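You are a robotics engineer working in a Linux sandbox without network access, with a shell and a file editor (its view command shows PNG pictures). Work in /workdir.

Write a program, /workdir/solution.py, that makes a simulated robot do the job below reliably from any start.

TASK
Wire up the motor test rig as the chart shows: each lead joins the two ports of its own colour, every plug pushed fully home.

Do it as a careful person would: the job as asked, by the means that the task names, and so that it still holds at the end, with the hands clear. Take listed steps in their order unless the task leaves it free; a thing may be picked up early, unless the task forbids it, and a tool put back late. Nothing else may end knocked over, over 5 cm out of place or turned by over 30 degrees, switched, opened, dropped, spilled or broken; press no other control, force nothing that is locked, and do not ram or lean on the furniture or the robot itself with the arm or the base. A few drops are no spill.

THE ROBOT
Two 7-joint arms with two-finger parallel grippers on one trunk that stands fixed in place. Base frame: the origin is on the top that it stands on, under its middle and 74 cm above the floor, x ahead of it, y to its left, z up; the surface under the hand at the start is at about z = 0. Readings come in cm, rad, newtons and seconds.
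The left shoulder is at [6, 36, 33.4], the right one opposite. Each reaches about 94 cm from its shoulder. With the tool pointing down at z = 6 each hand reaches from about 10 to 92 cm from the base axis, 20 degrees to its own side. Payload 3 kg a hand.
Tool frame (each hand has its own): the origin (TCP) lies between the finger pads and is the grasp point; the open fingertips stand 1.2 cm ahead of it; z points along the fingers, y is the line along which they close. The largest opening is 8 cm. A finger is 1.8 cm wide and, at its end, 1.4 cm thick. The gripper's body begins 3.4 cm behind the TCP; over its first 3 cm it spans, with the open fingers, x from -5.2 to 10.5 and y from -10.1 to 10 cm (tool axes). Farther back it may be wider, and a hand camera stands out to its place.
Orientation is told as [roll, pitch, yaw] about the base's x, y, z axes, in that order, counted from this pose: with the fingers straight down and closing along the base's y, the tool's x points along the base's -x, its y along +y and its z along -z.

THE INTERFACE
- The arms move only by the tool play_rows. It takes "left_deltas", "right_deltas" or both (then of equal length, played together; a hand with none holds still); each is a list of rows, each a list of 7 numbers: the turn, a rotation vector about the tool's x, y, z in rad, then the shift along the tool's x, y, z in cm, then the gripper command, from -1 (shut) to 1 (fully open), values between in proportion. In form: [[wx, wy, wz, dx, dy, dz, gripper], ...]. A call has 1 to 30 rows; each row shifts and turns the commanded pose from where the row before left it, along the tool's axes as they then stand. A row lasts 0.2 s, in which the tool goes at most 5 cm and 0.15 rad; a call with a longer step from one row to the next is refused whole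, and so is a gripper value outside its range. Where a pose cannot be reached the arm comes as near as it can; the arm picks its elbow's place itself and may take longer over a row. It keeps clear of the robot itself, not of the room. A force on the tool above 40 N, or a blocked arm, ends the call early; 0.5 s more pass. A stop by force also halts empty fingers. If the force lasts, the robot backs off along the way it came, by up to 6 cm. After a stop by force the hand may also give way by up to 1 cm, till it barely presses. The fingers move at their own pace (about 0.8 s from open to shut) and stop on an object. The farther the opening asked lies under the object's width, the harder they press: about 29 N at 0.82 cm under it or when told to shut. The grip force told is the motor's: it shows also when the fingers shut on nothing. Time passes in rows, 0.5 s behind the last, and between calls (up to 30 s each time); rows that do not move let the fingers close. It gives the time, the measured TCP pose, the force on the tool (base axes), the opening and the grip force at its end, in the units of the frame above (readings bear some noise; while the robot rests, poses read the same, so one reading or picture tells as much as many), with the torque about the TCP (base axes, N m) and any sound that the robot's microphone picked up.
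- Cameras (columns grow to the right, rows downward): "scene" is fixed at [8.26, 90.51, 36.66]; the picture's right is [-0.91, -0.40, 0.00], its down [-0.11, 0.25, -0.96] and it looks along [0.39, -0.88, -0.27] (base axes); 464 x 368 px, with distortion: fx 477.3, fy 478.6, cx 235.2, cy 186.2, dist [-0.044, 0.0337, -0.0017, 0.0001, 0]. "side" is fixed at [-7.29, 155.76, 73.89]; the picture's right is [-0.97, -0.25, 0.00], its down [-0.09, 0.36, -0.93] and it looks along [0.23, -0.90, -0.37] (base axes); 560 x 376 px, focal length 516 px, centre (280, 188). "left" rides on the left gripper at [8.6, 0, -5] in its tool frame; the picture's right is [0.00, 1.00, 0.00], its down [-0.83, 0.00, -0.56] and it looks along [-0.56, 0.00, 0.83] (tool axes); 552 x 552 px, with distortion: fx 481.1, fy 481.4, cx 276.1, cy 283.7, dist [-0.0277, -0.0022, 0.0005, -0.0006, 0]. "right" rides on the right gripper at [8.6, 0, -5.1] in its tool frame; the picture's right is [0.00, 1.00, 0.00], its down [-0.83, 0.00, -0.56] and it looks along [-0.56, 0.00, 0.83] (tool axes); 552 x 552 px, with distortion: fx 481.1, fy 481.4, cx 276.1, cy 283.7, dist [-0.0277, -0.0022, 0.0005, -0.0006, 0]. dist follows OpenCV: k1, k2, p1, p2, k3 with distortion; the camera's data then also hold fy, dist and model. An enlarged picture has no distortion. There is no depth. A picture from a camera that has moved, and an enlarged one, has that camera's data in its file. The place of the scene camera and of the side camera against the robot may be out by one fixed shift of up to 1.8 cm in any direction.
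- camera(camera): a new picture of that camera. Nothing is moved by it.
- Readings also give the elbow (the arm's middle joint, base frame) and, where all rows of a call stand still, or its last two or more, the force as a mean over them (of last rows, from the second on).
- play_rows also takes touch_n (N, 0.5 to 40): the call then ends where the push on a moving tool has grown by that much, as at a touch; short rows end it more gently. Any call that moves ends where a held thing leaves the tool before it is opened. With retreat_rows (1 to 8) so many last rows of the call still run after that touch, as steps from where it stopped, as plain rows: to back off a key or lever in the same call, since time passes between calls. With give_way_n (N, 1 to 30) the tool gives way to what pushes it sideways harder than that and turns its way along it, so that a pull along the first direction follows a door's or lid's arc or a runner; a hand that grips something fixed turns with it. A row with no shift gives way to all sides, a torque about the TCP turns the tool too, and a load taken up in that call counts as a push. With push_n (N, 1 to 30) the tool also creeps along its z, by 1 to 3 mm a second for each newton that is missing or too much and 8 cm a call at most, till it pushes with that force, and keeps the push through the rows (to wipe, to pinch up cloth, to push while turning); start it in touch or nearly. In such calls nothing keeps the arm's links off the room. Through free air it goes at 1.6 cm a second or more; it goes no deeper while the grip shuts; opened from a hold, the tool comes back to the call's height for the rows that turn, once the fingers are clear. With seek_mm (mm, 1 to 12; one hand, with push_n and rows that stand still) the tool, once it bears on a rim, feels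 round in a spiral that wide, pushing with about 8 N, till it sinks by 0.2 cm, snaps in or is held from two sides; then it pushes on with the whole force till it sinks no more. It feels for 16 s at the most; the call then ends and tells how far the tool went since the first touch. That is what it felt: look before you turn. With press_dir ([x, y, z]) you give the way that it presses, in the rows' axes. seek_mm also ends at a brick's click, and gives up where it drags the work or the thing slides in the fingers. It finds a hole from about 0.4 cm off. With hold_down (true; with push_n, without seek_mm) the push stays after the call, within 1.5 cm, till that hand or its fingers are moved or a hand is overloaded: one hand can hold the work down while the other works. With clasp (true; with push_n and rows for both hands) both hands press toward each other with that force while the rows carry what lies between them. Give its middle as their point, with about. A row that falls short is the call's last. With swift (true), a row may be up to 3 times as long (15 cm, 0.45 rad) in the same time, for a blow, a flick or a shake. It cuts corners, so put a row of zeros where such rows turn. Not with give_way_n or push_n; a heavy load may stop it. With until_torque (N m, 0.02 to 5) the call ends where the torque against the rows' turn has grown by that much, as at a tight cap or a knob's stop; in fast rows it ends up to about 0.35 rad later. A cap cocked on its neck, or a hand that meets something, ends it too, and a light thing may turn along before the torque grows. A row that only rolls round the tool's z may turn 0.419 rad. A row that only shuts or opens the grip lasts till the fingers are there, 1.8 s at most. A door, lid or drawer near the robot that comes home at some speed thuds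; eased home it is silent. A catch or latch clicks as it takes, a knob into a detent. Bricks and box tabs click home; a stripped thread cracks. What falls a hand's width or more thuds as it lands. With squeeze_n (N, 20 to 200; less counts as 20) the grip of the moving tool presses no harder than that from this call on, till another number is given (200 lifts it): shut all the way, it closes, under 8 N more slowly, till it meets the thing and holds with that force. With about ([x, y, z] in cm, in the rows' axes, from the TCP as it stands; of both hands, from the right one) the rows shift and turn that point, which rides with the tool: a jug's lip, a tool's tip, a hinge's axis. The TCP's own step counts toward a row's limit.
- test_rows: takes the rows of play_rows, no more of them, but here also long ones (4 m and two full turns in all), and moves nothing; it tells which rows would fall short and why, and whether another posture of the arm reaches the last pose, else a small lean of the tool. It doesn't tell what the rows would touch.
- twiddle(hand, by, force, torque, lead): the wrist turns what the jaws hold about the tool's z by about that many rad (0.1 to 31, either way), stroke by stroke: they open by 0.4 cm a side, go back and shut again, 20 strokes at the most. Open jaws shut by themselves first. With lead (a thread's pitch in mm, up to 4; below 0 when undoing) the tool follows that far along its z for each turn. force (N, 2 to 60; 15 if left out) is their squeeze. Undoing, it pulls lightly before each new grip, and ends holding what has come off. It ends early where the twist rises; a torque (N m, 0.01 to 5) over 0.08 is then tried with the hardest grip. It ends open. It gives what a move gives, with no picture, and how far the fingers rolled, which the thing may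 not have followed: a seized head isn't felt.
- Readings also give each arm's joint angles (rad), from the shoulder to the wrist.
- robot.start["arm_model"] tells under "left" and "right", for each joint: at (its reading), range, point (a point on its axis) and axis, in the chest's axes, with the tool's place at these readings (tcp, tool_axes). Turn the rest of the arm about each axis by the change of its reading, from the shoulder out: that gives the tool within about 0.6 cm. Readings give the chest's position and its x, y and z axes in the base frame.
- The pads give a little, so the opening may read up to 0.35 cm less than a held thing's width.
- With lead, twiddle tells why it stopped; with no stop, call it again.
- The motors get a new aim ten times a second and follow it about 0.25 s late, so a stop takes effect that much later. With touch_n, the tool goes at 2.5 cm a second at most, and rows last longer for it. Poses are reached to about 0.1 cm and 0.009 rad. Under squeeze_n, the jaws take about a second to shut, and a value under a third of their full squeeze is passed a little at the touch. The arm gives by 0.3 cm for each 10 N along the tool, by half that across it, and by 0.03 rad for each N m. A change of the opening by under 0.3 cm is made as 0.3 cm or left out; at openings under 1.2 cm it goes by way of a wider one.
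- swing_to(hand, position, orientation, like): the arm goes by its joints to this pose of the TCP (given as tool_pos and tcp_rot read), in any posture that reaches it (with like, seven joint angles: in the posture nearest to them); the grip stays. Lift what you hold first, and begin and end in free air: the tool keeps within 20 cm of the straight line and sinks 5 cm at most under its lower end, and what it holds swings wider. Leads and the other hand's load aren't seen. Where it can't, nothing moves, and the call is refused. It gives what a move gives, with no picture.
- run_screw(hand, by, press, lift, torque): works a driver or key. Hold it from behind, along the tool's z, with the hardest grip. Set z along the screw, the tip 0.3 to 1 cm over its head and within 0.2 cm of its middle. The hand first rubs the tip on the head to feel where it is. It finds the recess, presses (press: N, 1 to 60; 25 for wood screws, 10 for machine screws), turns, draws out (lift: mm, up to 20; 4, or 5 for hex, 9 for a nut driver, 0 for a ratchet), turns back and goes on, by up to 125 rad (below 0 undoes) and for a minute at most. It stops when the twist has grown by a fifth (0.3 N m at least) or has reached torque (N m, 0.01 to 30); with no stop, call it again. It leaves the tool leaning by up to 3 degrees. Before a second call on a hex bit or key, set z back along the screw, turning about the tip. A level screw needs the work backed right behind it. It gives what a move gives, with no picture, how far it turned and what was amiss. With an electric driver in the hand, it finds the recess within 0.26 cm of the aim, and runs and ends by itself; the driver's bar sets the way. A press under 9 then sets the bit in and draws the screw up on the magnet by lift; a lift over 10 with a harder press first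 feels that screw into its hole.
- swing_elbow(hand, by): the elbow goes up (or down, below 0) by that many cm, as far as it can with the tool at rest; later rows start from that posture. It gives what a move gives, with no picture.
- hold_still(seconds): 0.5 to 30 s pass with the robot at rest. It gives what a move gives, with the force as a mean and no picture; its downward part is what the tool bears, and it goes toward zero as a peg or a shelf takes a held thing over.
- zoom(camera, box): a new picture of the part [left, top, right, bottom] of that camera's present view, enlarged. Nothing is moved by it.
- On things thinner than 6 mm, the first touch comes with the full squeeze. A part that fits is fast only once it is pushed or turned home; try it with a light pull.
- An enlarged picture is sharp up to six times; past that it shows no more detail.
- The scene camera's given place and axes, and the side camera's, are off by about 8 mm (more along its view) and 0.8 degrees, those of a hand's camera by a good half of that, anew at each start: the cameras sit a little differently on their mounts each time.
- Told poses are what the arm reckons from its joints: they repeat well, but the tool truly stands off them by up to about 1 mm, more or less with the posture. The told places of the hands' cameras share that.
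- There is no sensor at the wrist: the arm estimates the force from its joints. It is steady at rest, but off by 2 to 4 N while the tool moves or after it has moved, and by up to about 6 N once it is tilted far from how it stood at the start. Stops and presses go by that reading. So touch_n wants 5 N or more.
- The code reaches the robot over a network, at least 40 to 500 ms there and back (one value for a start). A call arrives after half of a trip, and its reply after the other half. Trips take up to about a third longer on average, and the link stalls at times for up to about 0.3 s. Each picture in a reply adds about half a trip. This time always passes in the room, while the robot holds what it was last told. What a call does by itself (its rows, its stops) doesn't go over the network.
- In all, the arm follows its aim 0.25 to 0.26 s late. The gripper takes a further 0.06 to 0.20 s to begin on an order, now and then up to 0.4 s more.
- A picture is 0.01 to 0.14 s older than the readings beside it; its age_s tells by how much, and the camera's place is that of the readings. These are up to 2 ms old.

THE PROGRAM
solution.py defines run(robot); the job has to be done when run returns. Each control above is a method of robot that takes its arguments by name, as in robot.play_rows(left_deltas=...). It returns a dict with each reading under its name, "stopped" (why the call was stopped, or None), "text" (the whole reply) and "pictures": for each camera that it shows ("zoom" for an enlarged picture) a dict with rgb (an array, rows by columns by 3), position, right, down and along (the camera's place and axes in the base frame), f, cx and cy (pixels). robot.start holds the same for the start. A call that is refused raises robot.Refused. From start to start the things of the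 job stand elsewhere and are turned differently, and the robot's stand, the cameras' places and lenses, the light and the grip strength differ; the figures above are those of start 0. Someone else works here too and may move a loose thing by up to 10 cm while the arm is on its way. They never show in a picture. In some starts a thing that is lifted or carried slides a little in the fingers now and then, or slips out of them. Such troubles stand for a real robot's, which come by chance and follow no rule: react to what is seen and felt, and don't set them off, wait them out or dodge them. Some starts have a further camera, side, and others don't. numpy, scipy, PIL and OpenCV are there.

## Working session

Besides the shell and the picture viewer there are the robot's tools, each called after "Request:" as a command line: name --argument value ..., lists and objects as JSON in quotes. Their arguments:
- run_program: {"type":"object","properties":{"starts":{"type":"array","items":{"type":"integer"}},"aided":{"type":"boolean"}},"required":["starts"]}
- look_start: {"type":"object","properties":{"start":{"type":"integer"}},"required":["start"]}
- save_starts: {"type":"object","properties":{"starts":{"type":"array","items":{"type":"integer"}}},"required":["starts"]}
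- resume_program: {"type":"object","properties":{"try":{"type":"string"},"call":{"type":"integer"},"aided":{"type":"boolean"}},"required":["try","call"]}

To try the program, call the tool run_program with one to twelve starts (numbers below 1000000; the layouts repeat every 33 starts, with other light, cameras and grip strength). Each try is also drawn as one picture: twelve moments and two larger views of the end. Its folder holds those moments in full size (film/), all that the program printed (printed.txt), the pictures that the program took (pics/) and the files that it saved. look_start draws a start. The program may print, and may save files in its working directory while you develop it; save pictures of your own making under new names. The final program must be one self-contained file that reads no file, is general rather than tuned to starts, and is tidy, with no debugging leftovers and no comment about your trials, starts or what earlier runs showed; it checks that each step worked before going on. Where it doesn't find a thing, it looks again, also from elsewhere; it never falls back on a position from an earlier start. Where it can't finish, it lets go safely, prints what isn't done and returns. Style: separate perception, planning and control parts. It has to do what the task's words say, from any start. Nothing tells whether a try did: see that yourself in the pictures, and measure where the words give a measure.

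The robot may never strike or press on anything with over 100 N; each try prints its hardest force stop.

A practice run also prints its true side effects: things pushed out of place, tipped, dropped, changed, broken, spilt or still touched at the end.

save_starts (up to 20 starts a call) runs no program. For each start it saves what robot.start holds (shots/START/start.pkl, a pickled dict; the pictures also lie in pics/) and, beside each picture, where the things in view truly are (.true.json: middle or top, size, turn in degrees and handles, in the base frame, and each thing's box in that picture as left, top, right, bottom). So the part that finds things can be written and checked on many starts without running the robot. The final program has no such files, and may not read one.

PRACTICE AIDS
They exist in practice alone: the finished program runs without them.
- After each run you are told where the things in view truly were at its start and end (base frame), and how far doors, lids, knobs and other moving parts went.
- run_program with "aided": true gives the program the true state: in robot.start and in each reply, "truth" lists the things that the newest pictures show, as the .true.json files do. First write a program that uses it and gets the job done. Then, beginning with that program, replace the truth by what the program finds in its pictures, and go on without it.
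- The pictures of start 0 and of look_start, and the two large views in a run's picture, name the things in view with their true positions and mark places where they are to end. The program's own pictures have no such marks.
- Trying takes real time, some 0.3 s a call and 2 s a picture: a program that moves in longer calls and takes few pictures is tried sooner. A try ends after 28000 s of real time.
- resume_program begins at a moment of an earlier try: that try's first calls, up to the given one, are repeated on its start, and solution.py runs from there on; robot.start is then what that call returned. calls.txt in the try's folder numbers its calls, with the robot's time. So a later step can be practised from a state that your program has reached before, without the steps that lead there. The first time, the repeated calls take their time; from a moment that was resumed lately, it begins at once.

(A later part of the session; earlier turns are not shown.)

View /workdir/dev/a.png

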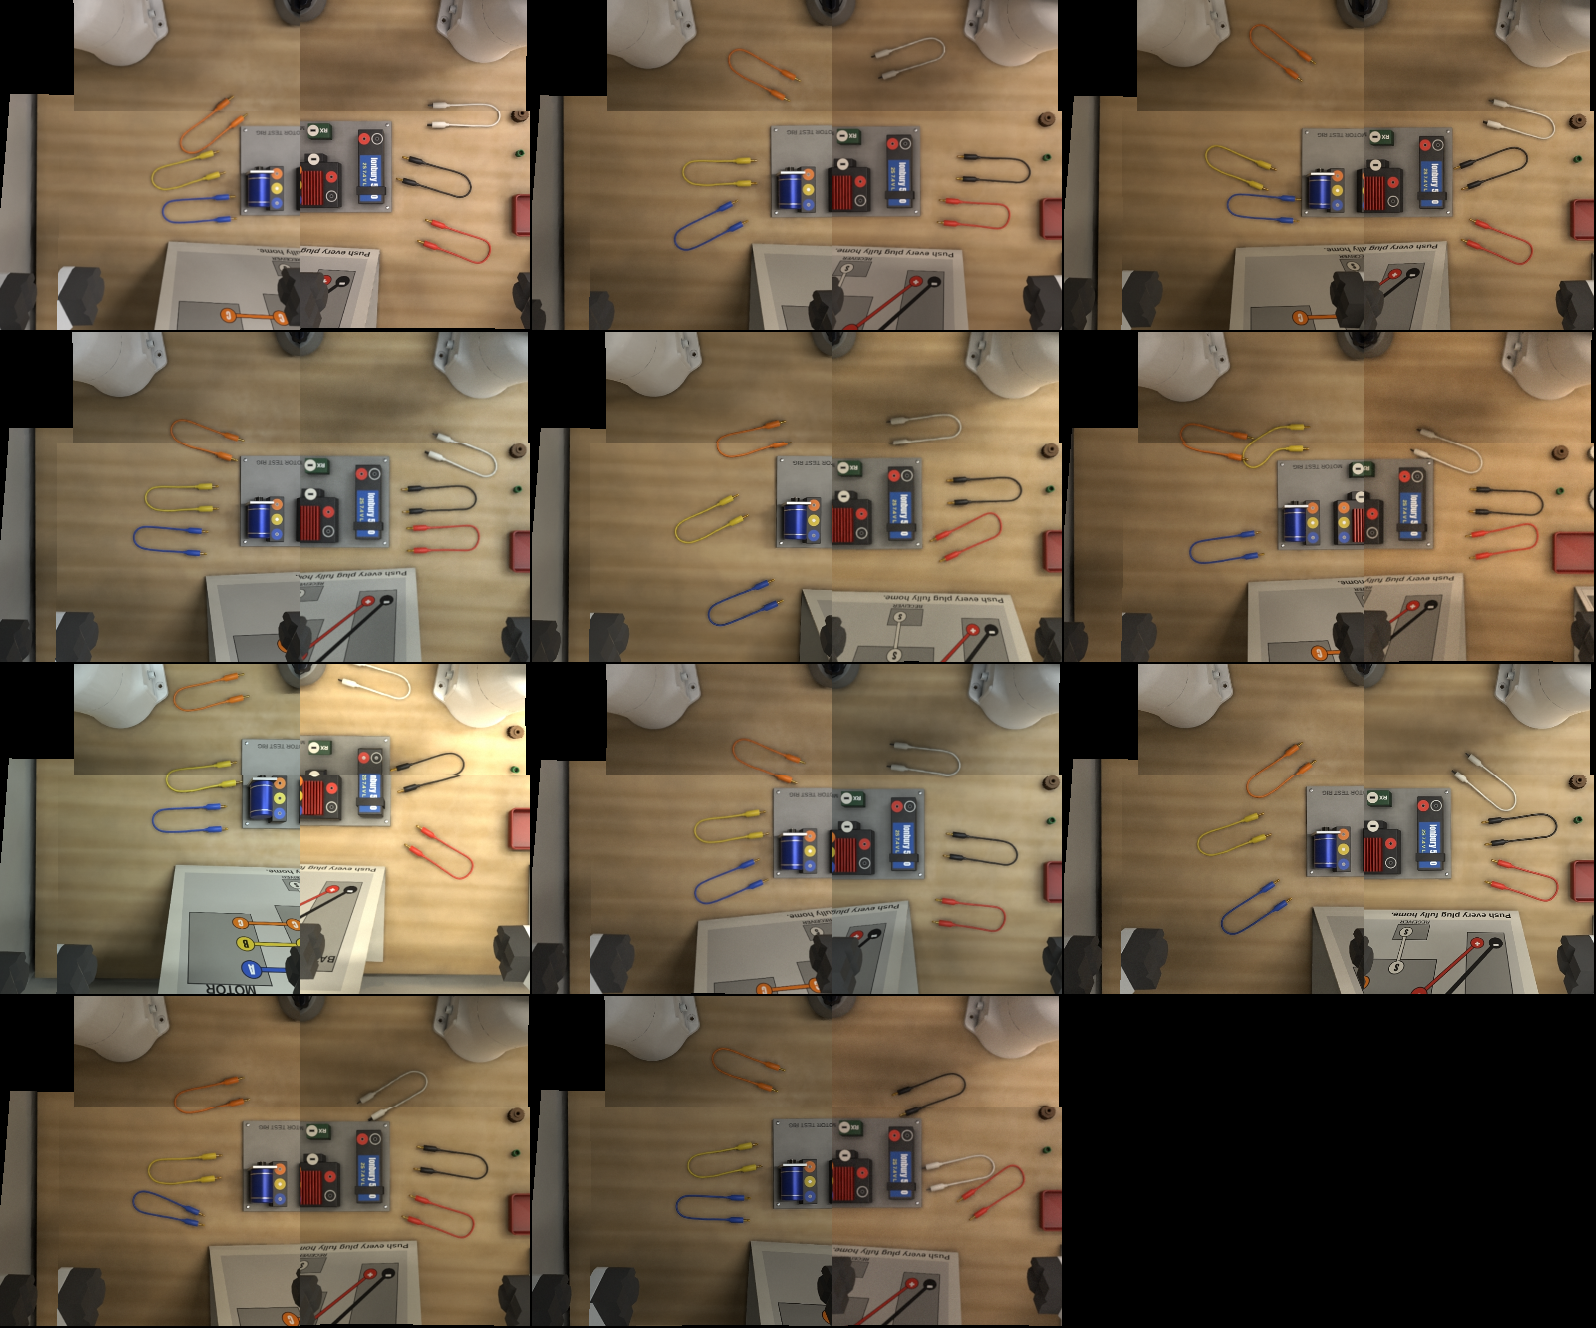

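Request:
run_program --starts '[11,12,13,14,15,16,17,18,19,20,21]' --aided true

```text
start 11: the program ran to its end; ended at 66 s after 46 calls; force stops 0; side effects: none; picture: runs/024_start11/film.png
truly, at the start (base frame, cm): red lead middle [43.9, 33.7, 0.3]; red plug middle [42.1, 25.9, 0.6], turned -175.0 degrees; red plug middle [46.4, 26.2, 0.6], turned -175.0 degrees; black lead middle [33.4, 31.5, 0.3]; black plug middle [30.4, 24.1, 0.6], turned 175.0 degrees; black plug middle [34.7, 23.6, 0.6], turned 176.0 degrees; blue lead middle [44.9, -23.5, 0.3]; blue plug middle [39.6, -17.6, 0.6], turned -152.0 degrees; blue plug middle [43.5, -15.6, 0.6], turned -153.0 degrees; yellow lead middle [30.2, -24.3, 0.3]; yellow plug middle [30.9, -16.4, 0.6], turned 160.0 degrees; yellow plug middle [35.0, -18.0, 0.6], turned 160.0 degrees; orange lead middle [16.2, -17.0, 0.3]; orange plug middle [14.9, -9.1, 0.6], turned 176.0 degrees; orange plug middle [19.2, -9.6, 0.6], turned 176.0 degrees; white lead middle [17.9, 19.7, 0.3]
truly, at the end (base frame, cm): red lead middle [43.9, 33.7, 0.3]; red plug middle [42.1, 25.9, 0.6], turned -175.0 degrees; red plug middle [46.4, 26.2, 0.6], turned -175.0 degrees; black lead middle [33.4, 31.5, 0.3]; black plug middle [30.4, 24.1, 0.6], turned 175.0 degrees; black plug middle [34.7, 23.6, 0.6], turned 176.0 degrees; blue lead middle [44.9, -23.5, 0.3]; blue plug middle [39.6, -17.6, 0.6], turned -152.0 degrees; blue plug middle [43.5, -15.6, 0.6], turned -153.0 degrees; yellow lead middle [30.2, -24.3, 0.3]; yellow plug middle [30.9, -16.4, 0.6], turned 160.0 degrees; yellow plug middle [35.0, -18.0, 0.6], turned 160.0 degrees; orange lead middle [16.2, -17.0, 0.3]; orange plug middle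 [14.9, -9.1, 0.6], turned 176.0 degrees; orange plug middle [19.2, -9.6, 0.6], turned 176.0 degrees; white lead middle [17.9, 19.7, 0.3]

start 12: the program ran to its end; ended at 60 s after 46 calls; force stops 0; side effects: none; picture: runs/024_start12/film.png
truly, at the start (base frame, cm): red lead middle [41.2, 33.6, 0.3]; red plug middle [40.0, 25.7, 0.6], turned -171.0 degrees; red plug middle [44.3, 26.3, 0.6], turned -171.0 degrees; black lead middle [35.8, 28.8, 0.3]; black plug middle [31.4, 22.1, 0.6], turned 165.0 degrees; black plug middle [35.6, 20.8, 0.6], turned 165.0 degrees; blue lead middle [40.9, -24.8, 0.3]; yellow lead middle [32.5, -26.0, 0.3]; yellow plug middle [31.3, -18.1, 0.6], turned 175.0 degrees; yellow plug middle [35.6, -18.6, 0.6], turned 175.0 degrees; orange lead middle [19.7, -16.9, 0.3]; orange plug middle [19.5, -9.0, 0.6], turned 167.0 degrees; orange plug middle [23.7, -10.1, 0.6], turned 167.0 degrees; white lead middle [14.8, 18.1, 0.3]; white plug middle [15.3, 10.4, 0.6], turned -176.0 degrees; wiring chart middle [58.5, 2.8, 13.3], turned -94.0 degrees
truly, at the end (base frame, cm): red lead middle [41.2, 33.6, 0.3]; red plug middle [40.0, 25.7, 0.6], turned -171.0 degrees; red plug middle [44.3, 26.3, 0.6], turned -171.0 degrees; black lead middle [35.8, 28.8, 0.3]; black plug middle [31.4, 22.1, 0.6], turned 165.0 degrees; black plug middle [35.6, 20.8, 0.6], turned 165.0 degrees; blue lead middle [40.9, -24.8, 0.3]; blue plug middle [39.2, -16.9, 0.6], turned 179.0 degrees; blue plug middle [43.6, -17.2, 0.6], turned 178.0 degrees; yellow lead middle [32.5, -26.0, 0.3]; yellow plug middle [31.3, -18.1, 0.6], turned 175.0 degrees; yellow plug middle [35.6, -18.6, 0.6], turned 175.0 degrees; orange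 lead middle [19.7, -16.9, 0.3]; orange plug middle [19.5, -9.0, 0.6], turned 167.0 degrees; orange plug middle [23.7, -10.1, 0.6], turned 167.0 degrees; white lead middle [14.8, 18.1, 0.3]

start 13: the program ran to its end; ended at 69 s after 46 calls; force stops 0; side effects: none; picture: runs/024_start13/film.png
truly, at the start (base frame, cm): red lead middle [43.9, 34.7, 0.3]; red plug middle [39.2, 28.3, 0.6], turned 163.0 degrees; red plug middle [43.4, 26.8, 0.6], turned 163.0 degrees; black lead middle [34.6, 28.2, 0.3]; black plug middle [32.5, 20.5, 0.6], turned -178.0 degrees; black plug middle [36.9, 20.6, 0.6], turned -177.0 degrees; blue lead middle [42.8, -29.5, 0.3]; blue plug middle [40.3, -21.9, 0.6], turned -176.0 degrees; blue plug middle [44.8, -21.8, 0.6], turned 95.0 degrees; yellow lead middle [43.6, -23.2, 0.3]; yellow plug middle [41.1, -15.7, 0.6], turned -176.0 degrees; yellow plug middle [45.5, -15.5, 0.6], turned -176.0 degrees; orange lead middle [25.0, -26.3, 0.3]; orange plug middle [21.2, -19.3, 0.6], turned -166.0 degrees; orange plug middle [25.5, -18.4, 0.6], turned -166.0 degrees; white lead middle [11.1, 18.6, 0.3]
truly, at the end (base frame, cm): red lead middle [43.9, 34.7, 0.3]; red plug middle [39.2, 28.3, 0.6], turned 163.0 degrees; red plug middle [43.4, 26.8, 0.6], turned 163.0 degrees; black lead middle [34.6, 28.2, 0.3]; black plug middle [32.5, 20.5, 0.6], turned -178.0 degrees; black plug middle [36.9, 20.6, 0.6], turned -177.0 degrees; blue lead middle [42.8, -29.5, 0.3]; blue plug middle [40.3, -21.9, 0.6], turned -176.0 degrees; blue plug middle [44.8, -21.8, 0.6], turned 95.0 degrees; yellow lead middle [43.6, -23.2, 0.3]; yellow plug middle [41.1, -15.7, 0.6], turned -176.0 degrees; yellow plug middle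 [45.5, -15.5, 0.6], turned -176.0 degrees; orange lead middle [25.0, -26.3, 0.3]; orange plug middle [21.2, -19.3, 0.6], turned -166.0 degrees; orange plug middle [25.5, -18.4, 0.6], turned -166.0 degrees; white lead middle [11.1, 18.6, 0.3]

start 14: the program ran to its end; ended at 53 s after 46 calls; force stops 0; side effects: none; picture: runs/024_start14/film.png
truly, at the start (base frame, cm): red lead middle [38.4, 34.8, 0.4]; red plug middle [40.5, 27.0, 0.6], turned -47.0 degrees; red plug middle [44.5, 29.8, 0.6], turned 45.0 degrees; black lead middle [36.9, 35.4, 0.5]; black plug middle [32.2, 28.8, 0.6], turned 153.0 degrees; black plug middle [36.1, 27.5, 0.6], turned 137.0 degrees; blue lead middle [41.6, -24.0, 0.3]; blue plug middle [38.9, -16.5, 0.6], turned -174.0 degrees; blue plug middle [43.3, -16.2, 0.6], turned -175.0 degrees; yellow lead middle [33.5, -27.0, 0.3]; yellow plug middle [30.0, -19.8, 0.6], turned -168.0 degrees; yellow plug middle [34.4, -19.0, 0.6], turned -168.0 degrees; orange lead middle [15.7, -18.0, 0.3]; orange plug middle [17.3, -10.2, 0.6], turned 154.0 degrees; orange plug middle [21.3, -12.3, 0.6], turned 154.0 degrees; white lead middle [15.2, 21.6, 0.3]
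truly, at the end (base frame, cm): red lead middle [38.4, 34.8, 0.4]; red plug middle [40.5, 27.0, 0.6], turned -47.0 degrees; red plug middle [44.5, 29.8, 0.6], turned 45.0 degrees; black lead middle [36.9, 35.4, 0.5]; black plug middle [32.2, 28.8, 0.6], turned 153.0 degrees; black plug middle [36.1, 27.5, 0.6], turned 137.0 degrees; blue lead middle [41.6, -24.0, 0.3]; blue plug middle [38.9, -16.5, 0.6], turned -174.0 degrees; blue plug middle [43.3, -16.2, 0.6], turned -175.0 degrees; yellow lead middle [33.5, -27.0, 0.3]; yellow plug middle [30.0, -19.8, 0.6], turned -168.0 degrees; yellow plug middle [34.4, -19.0, 0.6], turned -168.0 degrees; orange lead middle [15.7, -18.0, 0.3]; orange plug middle [17.3, -10.2, 0.6], turned 154.0 degrees; orange plug middle [21.3, -12.3, 0.6], turned 154.0 degrees; white lead middle [15.2, 21.6, 0.3]

start 15: the program ran to its end; ended at 53 s after 46 calls; force stops 0; side effects: none; picture: runs/024_start15/film.png
truly, at the start (base frame, cm): red lead middle [43.8, 28.8, 0.3]; red plug middle [41.6, 21.1, 0.6], turned -177.0 degrees; red plug middle [46.0, 21.1, 0.6], turned -177.0 degrees; black lead middle [20.4, 23.0, 0.3]; black plug middle [20.0, 15.1, 0.6], turned -165.0 degrees; black plug middle [24.2, 16.1, 0.6], turned -166.0 degrees; blue lead middle [45.7, -24.6, 0.3]; blue plug middle [42.5, -17.3, 0.6], turned -170.0 degrees; blue plug middle [46.9, -16.7, 0.6], turned -171.0 degrees; yellow lead middle [38.4, -26.4, 0.3]; yellow plug middle [32.9, -20.7, 0.6], turned -150.0 degrees; yellow plug middle [36.8, -18.6, 0.6], turned -150.0 degrees; orange lead middle [23.3, -23.7, 0.3]; orange plug middle [19.4, -16.8, 0.6], turned -165.0 degrees; orange plug middle [23.7, -15.7, 0.6],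 turned -165.0 degrees; white lead middle [20.1, 31.4, 0.3]
truly, at the end (base frame, cm): red lead middle [43.8, 28.8, 0.3]; red plug middle [41.6, 21.1, 0.6], turned -177.0 degrees; red plug middle [46.0, 21.1, 0.6], turned -177.0 degrees; black lead middle [20.4, 23.0, 0.3]; black plug middle [20.0, 15.1, 0.6], turned -165.0 degrees; black plug middle [24.2, 16.1, 0.6], turned -166.0 degrees; blue lead middle [45.7, -24.6, 0.3]; blue plug middle [42.5, -17.3, 0.6], turned -170.0 degrees; blue plug middle [46.9, -16.7, 0.6], turned -171.0 degrees; yellow lead middle [38.4, -26.4, 0.3]; yellow plug middle [32.9, -20.7, 0.6], turned -150.0 degrees; yellow plug middle [36.8, -18.6, 0.6], turned -150.0 degrees; orange lead middle [23.3, -23.7, 0.3]; orange plug middle [19.4, -16.8, 0.6], turned -165.0 degrees; orange plug middle [23.7, -15.7, 0.6], turned -165.0 degrees; white lead middle [20.1, 31.4, 0.3]

start 16: the program ran to its end; ended at 56 s after 46 calls; force stops 0; side effects: none; picture: runs/024_start16/film.png
truly, at the start (base frame, cm): red lead middle [50.6, 32.8, 0.3]; red plug middle [45.6, 26.7, 0.6], turned 159.0 degrees; red plug middle [49.6, 24.9, 0.6], turned 159.0 degrees; black lead middle [29.9, 31.4, 0.3]; black plug middle [32.3, 23.8, 0.6], turned -145.0 degrees; black plug middle [35.9, 26.2, 0.6], turned -145.0 degrees; blue lead middle [40.5, -22.9, 0.3]; blue plug middle [40.1, -14.9, 0.6], turned 169.0 degrees; blue plug middle [44.4, -15.9, 0.6], turned 169.0 degrees; yellow lead middle [31.6, -25.1, 0.3]; yellow plug middle [30.7, -17.2, 0.6], turned 172.0 degrees; yellow plug middle [35.1, -17.9, 0.6], turned 172.0 degrees; orange lead middle [17.4, -17.0, 0.3]; orange plug middle [12.3, -11.0, 0.6], turned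 -154.0 degrees; orange plug middle [16.3, -9.1, 0.6], turned -154.0 degrees; white lead middle [20.7, 31.0, 0.3]
truly, at the end (base frame, cm): red lead middle [50.6, 32.8, 0.3]; red plug middle [45.6, 26.7, 0.6], turned 159.0 degrees; red plug middle [49.6, 24.9, 0.6], turned 159.0 degrees; black lead middle [29.9, 31.4, 0.3]; black plug middle [32.3, 23.8, 0.6], turned -145.0 degrees; black plug middle [35.9, 26.2, 0.6], turned -145.0 degrees; blue lead middle [40.5, -22.9, 0.3]; blue plug middle [40.1, -14.9, 0.6], turned 169.0 degrees; blue plug middle [44.4, -15.9, 0.6], turned 169.0 degrees; yellow lead middle [31.6, -25.1, 0.3]; yellow plug middle [30.7, -17.2, 0.6], turned 172.0 degrees; yellow plug middle [35.1, -17.9, 0.6], turned 172.0 degrees; orange lead middle [17.4, -17.0, 0.3]; orange plug middle [12.3, -11.0, 0.6], turned -154.0 degrees; orange plug middle [16.3, -9.1, 0.6], turned -154.0 degrees; white lead middle [20.7, 31.0, 0.3]

start 17: the program ran to its end; ended at 57 s after 46 calls; force stops 0; side effects: none; picture: runs/024_start17/film.png
truly, at the start (base frame, cm): red lead middle [43.0, 32.7, 0.3]; red plug middle [39.8, 25.4, 0.6], turned 175.0 degrees; red plug middle [44.2, 24.8, 0.6], turned 174.0 degrees; black lead middle [31.4, 30.5, 0.3]; black plug middle [31.2, 22.5, 0.6], turned -164.0 degrees; black plug middle [35.4, 23.6, 0.6], turned -163.0 degrees; blue lead middle [44.8, -28.9, 0.3]; blue plug middle [40.3, -22.3, 0.6], turned -159.0 degrees; blue plug middle [44.5, -20.9, 0.6], turned -160.0 degrees; yellow lead middle [35.2, -26.2, 0.3]; yellow plug middle [31.7, -19.1, 0.6], turned -168.0 degrees; yellow plug middle [36.0, -18.3, 0.6], turned -168.0 degrees; orange lead middle [19.4, -19.0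, 0.3]; orange plug middle [22.1, -11.5, 0.6], turned 146.0 degrees; orange plug middle [25.7, -14.1, 0.6], turned 146.0 degrees; white lead middle [24.9, 32.6, 0.3]
truly, at the end (base frame, cm): red lead middle [43.0, 32.7, 0.3]; red plug middle [39.8, 25.4, 0.6], turned 175.0 degrees; red plug middle [44.2, 24.8, 0.6], turned 174.0 degrees; black lead middle [31.4, 30.5, 0.3]; black plug middle [31.2, 22.5, 0.6], turned -164.0 degrees; black plug middle [35.4, 23.6, 0.6], turned -163.0 degrees; blue lead middle [44.8, -28.9, 0.3]; blue plug middle [40.3, -22.3, 0.6], turned -159.0 degrees; blue plug middle [44.5, -20.9, 0.6], turned -160.0 degrees; yellow lead middle [35.2, -26.2, 0.3]; yellow plug middle [31.7, -19.1, 0.6], turned -168.0 degrees; yellow plug middle [36.0, -18.3, 0.6], turned -168.0 degrees; orange lead middle [19.4, -19.0, 0.3]; orange plug middle [22.1, -11.5, 0.6], turned 146.0 degrees; orange plug middle [25.7, -14.1, 0.6], turned 146.0 degrees; white lead middle [24.9, 32.6, 0.3]

start 18: the program ran to its end; ended at 53 s after 46 calls; force stops 0; side effects: none; picture: runs/024_start18/film.png
truly, at the start (base frame, cm): red lead middle [40.5, 31.5, 0.3]; red plug middle [40.5, 23.5, 0.6], turned -162.0 degrees; red plug middle [44.7, 24.7, 0.6], turned -162.0 degrees; black lead middle [31.5, 30.3, 0.3]; black plug middle [31.8, 22.3, 0.6], turned -160.0 degrees; black plug middle [36.0, 23.7, 0.6], turned -159.0 degrees; blue lead middle [42.5, -22.5, 0.3]; blue plug middle [40.7, -14.7, 0.6], turned 179.0 degrees; blue plug middle [45.1, -14.9, 0.6], turned 178.0 degrees; yellow lead middle [34.3, -27.9, 0.3]; yellow plug middle [31.0, -20.7, 0.6], turned -170.0 degrees; yellow plug middle [35.4, -20.0, 0.6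], turned -170.0 degrees; orange lead middle [19.5, -26.5, 0.3]; orange plug middle [17.1, -18.9, 0.6], turned -177.0 degrees; orange plug middle [21.5, -18.8, 0.6], turned -177.0 degrees; white lead middle [23.2, 20.1, 0.3]
truly, at the end (base frame, cm): red lead middle [40.5, 31.5, 0.3]; red plug middle [40.5, 23.5, 0.6], turned -162.0 degrees; red plug middle [44.7, 24.7, 0.6], turned -162.0 degrees; black lead middle [31.5, 30.3, 0.3]; black plug middle [31.8, 22.3, 0.6], turned -160.0 degrees; black plug middle [36.0, 23.7, 0.6], turned -159.0 degrees; blue lead middle [42.5, -22.5, 0.3]; blue plug middle [40.7, -14.7, 0.6], turned 179.0 degrees; blue plug middle [45.1, -14.9, 0.6], turned 178.0 degrees; yellow lead middle [34.3, -27.9, 0.3]; yellow plug middle [31.0, -20.7, 0.6], turned -170.0 degrees; yellow plug middle [35.4, -20.0, 0.6], turned -170.0 degrees; orange lead middle [19.5, -26.5, 0.3]; orange plug middle [17.1, -18.9, 0.6], turned -177.0 degrees; orange plug middle [21.5, -18.8, 0.6], turned -177.0 degrees; white lead middle [23.2, 20.1, 0.3]

start 19: the program ran to its end; ended at 53 s after 46 calls; force stops 0; side effects: none; picture: runs/024_start19/film.png
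truly, at the start (base frame, cm): red lead middle [42.0, 35.3, 0.3]; red plug middle [40.8, 27.4, 0.6], turned -170.0 degrees; red plug middle [45.2, 28.0, 0.6], turned -170.0 degrees; black lead middle [33.3, 35.2, 0.4]; black plug middle [30.6, 27.8, 0.6], turned 163.0 degrees; black plug middle [34.6, 27.4, 0.6], turned 175.0 degrees; blue lead middle [40.9, -23.9, 0.3]; blue plug middle [44.2, -16.6, 0.6], turned 173.0 degrees; yellow lead middle [28.1, -26.1, 0.3]; yellow plug middle [30.7, -18.6, 0.6], turned 146.0 degrees; yellow plug middle [34.3, -21.1, 0.6], turned 146.0 degrees; orange lead middle [20.8, -23.2, 0.3]; orange plug middle [19.0, -15.4, 0.6], turned 179.0 degrees; orange plug middle [23.4, -15.6, 0.6], turned 179.0 degrees; white lead middle [27.6, 34.2, 0.3]; white plug middle [21.8, 28.9, 0.6], turned -39.0 degrees
truly, at the end (base frame, cm): red lead middle [42.0, 35.3, 0.3]; red plug middle [40.8, 27.4, 0.6], turned -170.0 degrees; red plug middle [45.2, 28.0, 0.6], turned -170.0 degrees; black lead middle [33.3, 35.2, 0.4]; black plug middle [30.6, 27.8, 0.6], turned 163.0 degrees; black plug middle [34.6, 27.4, 0.6], turned 175.0 degrees; blue lead middle [40.9, -23.9, 0.3]; blue plug middle [39.9, -16.0, 0.6], turned 174.0 degrees; blue plug middle [44.2, -16.6, 0.6], turned 173.0 degrees; yellow lead middle [28.1, -26.1, 0.3]; yellow plug middle [30.7, -18.6, 0.6], turned 146.0 degrees; yellow plug middle [34.3, -21.1, 0.6], turned 146.0 degrees; orange lead middle [20.8, -23.2, 0.3]; orange plug middle [19.0, -15.4, 0.6], turned 179.0 degrees; orange plug middle [23.4, -15.6, 0.6], turned 179.0 degrees; white lead middle [27.6, 34.2, 0.3]

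start 20: the program ran to its end; ended at 60 s after 46 calls; force stops 0; side effects: none; picture: runs/024_start20/film.png
truly, at the start (base frame, cm): red lead middle [36.6, 33.6, 0.3]; red plug middle [35.7, 25.7, 0.6], turned -168.0 degrees; red plug middle [40.1, 26.4, 0.6], turned -168.0 degrees; black lead middle [29.5, 32.1, 0.3]; black plug middle [27.0, 24.5, 0.6], turned 179.0 degrees; black plug middle [31.4, 24.3, 0.6], turned 180.0 degrees; blue lead middle [39.1, -28.6, 0.3]; blue plug middle [35.6, -21.4, 0.6], turned -168.0 degrees; blue plug middle [40.0, -20.6, 0.6], turned -169.0 degrees; yellow lead middle [26.9, -27.9, 0.3]; yellow plug middle [27.4, -20.0, 0.6], turned 162.0 degrees; yellow plug middle [31.5, -21.4, 0.6], turned 162.0 degrees; orange lead middle [8.9, -18.3, 0.3]; orange plug middle [9.4, -10.4, 0.6], turned 162.0 degrees; orange plug middle [13.5, -11.8, 0.6], turned 162.0 degrees; white lead middle [19.3, 32.7, 0.3]
truly, at the end (base frame, cm): red lead middle [36.6, 33.6, 0.3]; red plug middle [35.7, 25.7, 0.6], turned -168.0 degrees; red plug middle [40.1, 26.4, 0.6], turned -168.0 degrees; black lead middle [29.5, 32.1, 0.3]; black plug middle [27.0, 24.5, 0.6], turned 179.0 degrees; black plug middle [31.4, 24.3, 0.6], turned 180.0 degrees; blue lead middle [39.1, -28.6, 0.3]; blue plug middle [35.6, -21.4, 0.6], turned -168.0 degrees; blue plug middle [40.0, -20.6, 0.6], turned -169.0 degrees; yellow lead middle [26.9, -27.9, 0.3]; yellow plug middle [27.4, -20.0, 0.6], turned 162.0 degrees; yellow plug middle [31.5, -21.4, 0.6], turned 162.0 degrees; orange lead middle [8.9, -18.3, 0.3]; orange plug middle [9.4, -10.4, 0.6], turned 162.0 degrees; orange plug middle [13.5, -11.8, 0.6], turned 162.0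 degrees; white lead middle [19.3, 32.7, 0.3]

start 21: the program ran to its end; ended at 52 s after 46 calls; force stops 0; side effects: none; picture: runs/024_start21/film.png
truly, at the start (base frame, cm): red lead middle [43.6, 27.7, 0.3]; red plug middle [40.1, 20.6, 0.6], turned 172.0 degrees; red plug middle [44.4, 19.8, 0.6], turned 172.0 degrees; black lead middle [20.4, 21.0, 0.3]; black plug middle [19.6, 13.1, 0.6], turned -168.0 degrees; black plug middle [24.0, 13.9, 0.6], turned -167.0 degrees; blue lead middle [45.0, -26.9, 0.3]; blue plug middle [41.2, -19.9, 0.6], turned -165.0 degrees; blue plug middle [45.5, -19.0, 0.6], turned -166.0 degrees; yellow lead middle [33.7, -29.4, 0.3]; yellow plug middle [31.1, -21.9, 0.6], turned -176.0 degrees; yellow plug middle [35.5, -21.7, 0.6], turned -176.0 degrees; orange lead middle [20.9, -19.7, 0.3]; orange plug middle [22.7, -12.0, 0.6], turned 152.0 degrees; orange plug middle [26.6, -14.2, 0.6], turned 152.0 degrees; white lead middle [10.6, 16.8, 0.3]
truly, at the end (base frame, cm): red lead middle [43.6, 27.7, 0.3]; red plug middle [40.1, 20.6, 0.6], turned 172.0 degrees; red plug middle [44.4, 19.8, 0.6], turned 172.0 degrees; black lead middle [20.4, 21.0, 0.3]; black plug middle [19.6, 13.1, 0.6], turned -168.0 degrees; black plug middle [24.0, 13.9, 0.6], turned -167.0 degrees; blue lead middle [45.0, -26.9, 0.3]; blue plug middle [41.2, -19.9, 0.6], turned -165.0 degrees; blue plug middle [45.5, -19.0, 0.6], turned -166.0 degrees; yellow lead middle [33.7, -29.4, 0.3]; yellow plug middle [31.1, -21.9, 0.6], turned -176.0 degrees; yellow plug middle [35.5, -21.7, 0.6], turned -176.0 degrees; orange lead middle [20.9, -19.7, 0.3]; orange plug middle [22.7, -12.0, 0.6], turned 152.0 degrees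; orange plug middle [26.6, -14.2, 0.6], turned 152.0 degrees; white lead middle [10.6, 16.8, 0.3]
```

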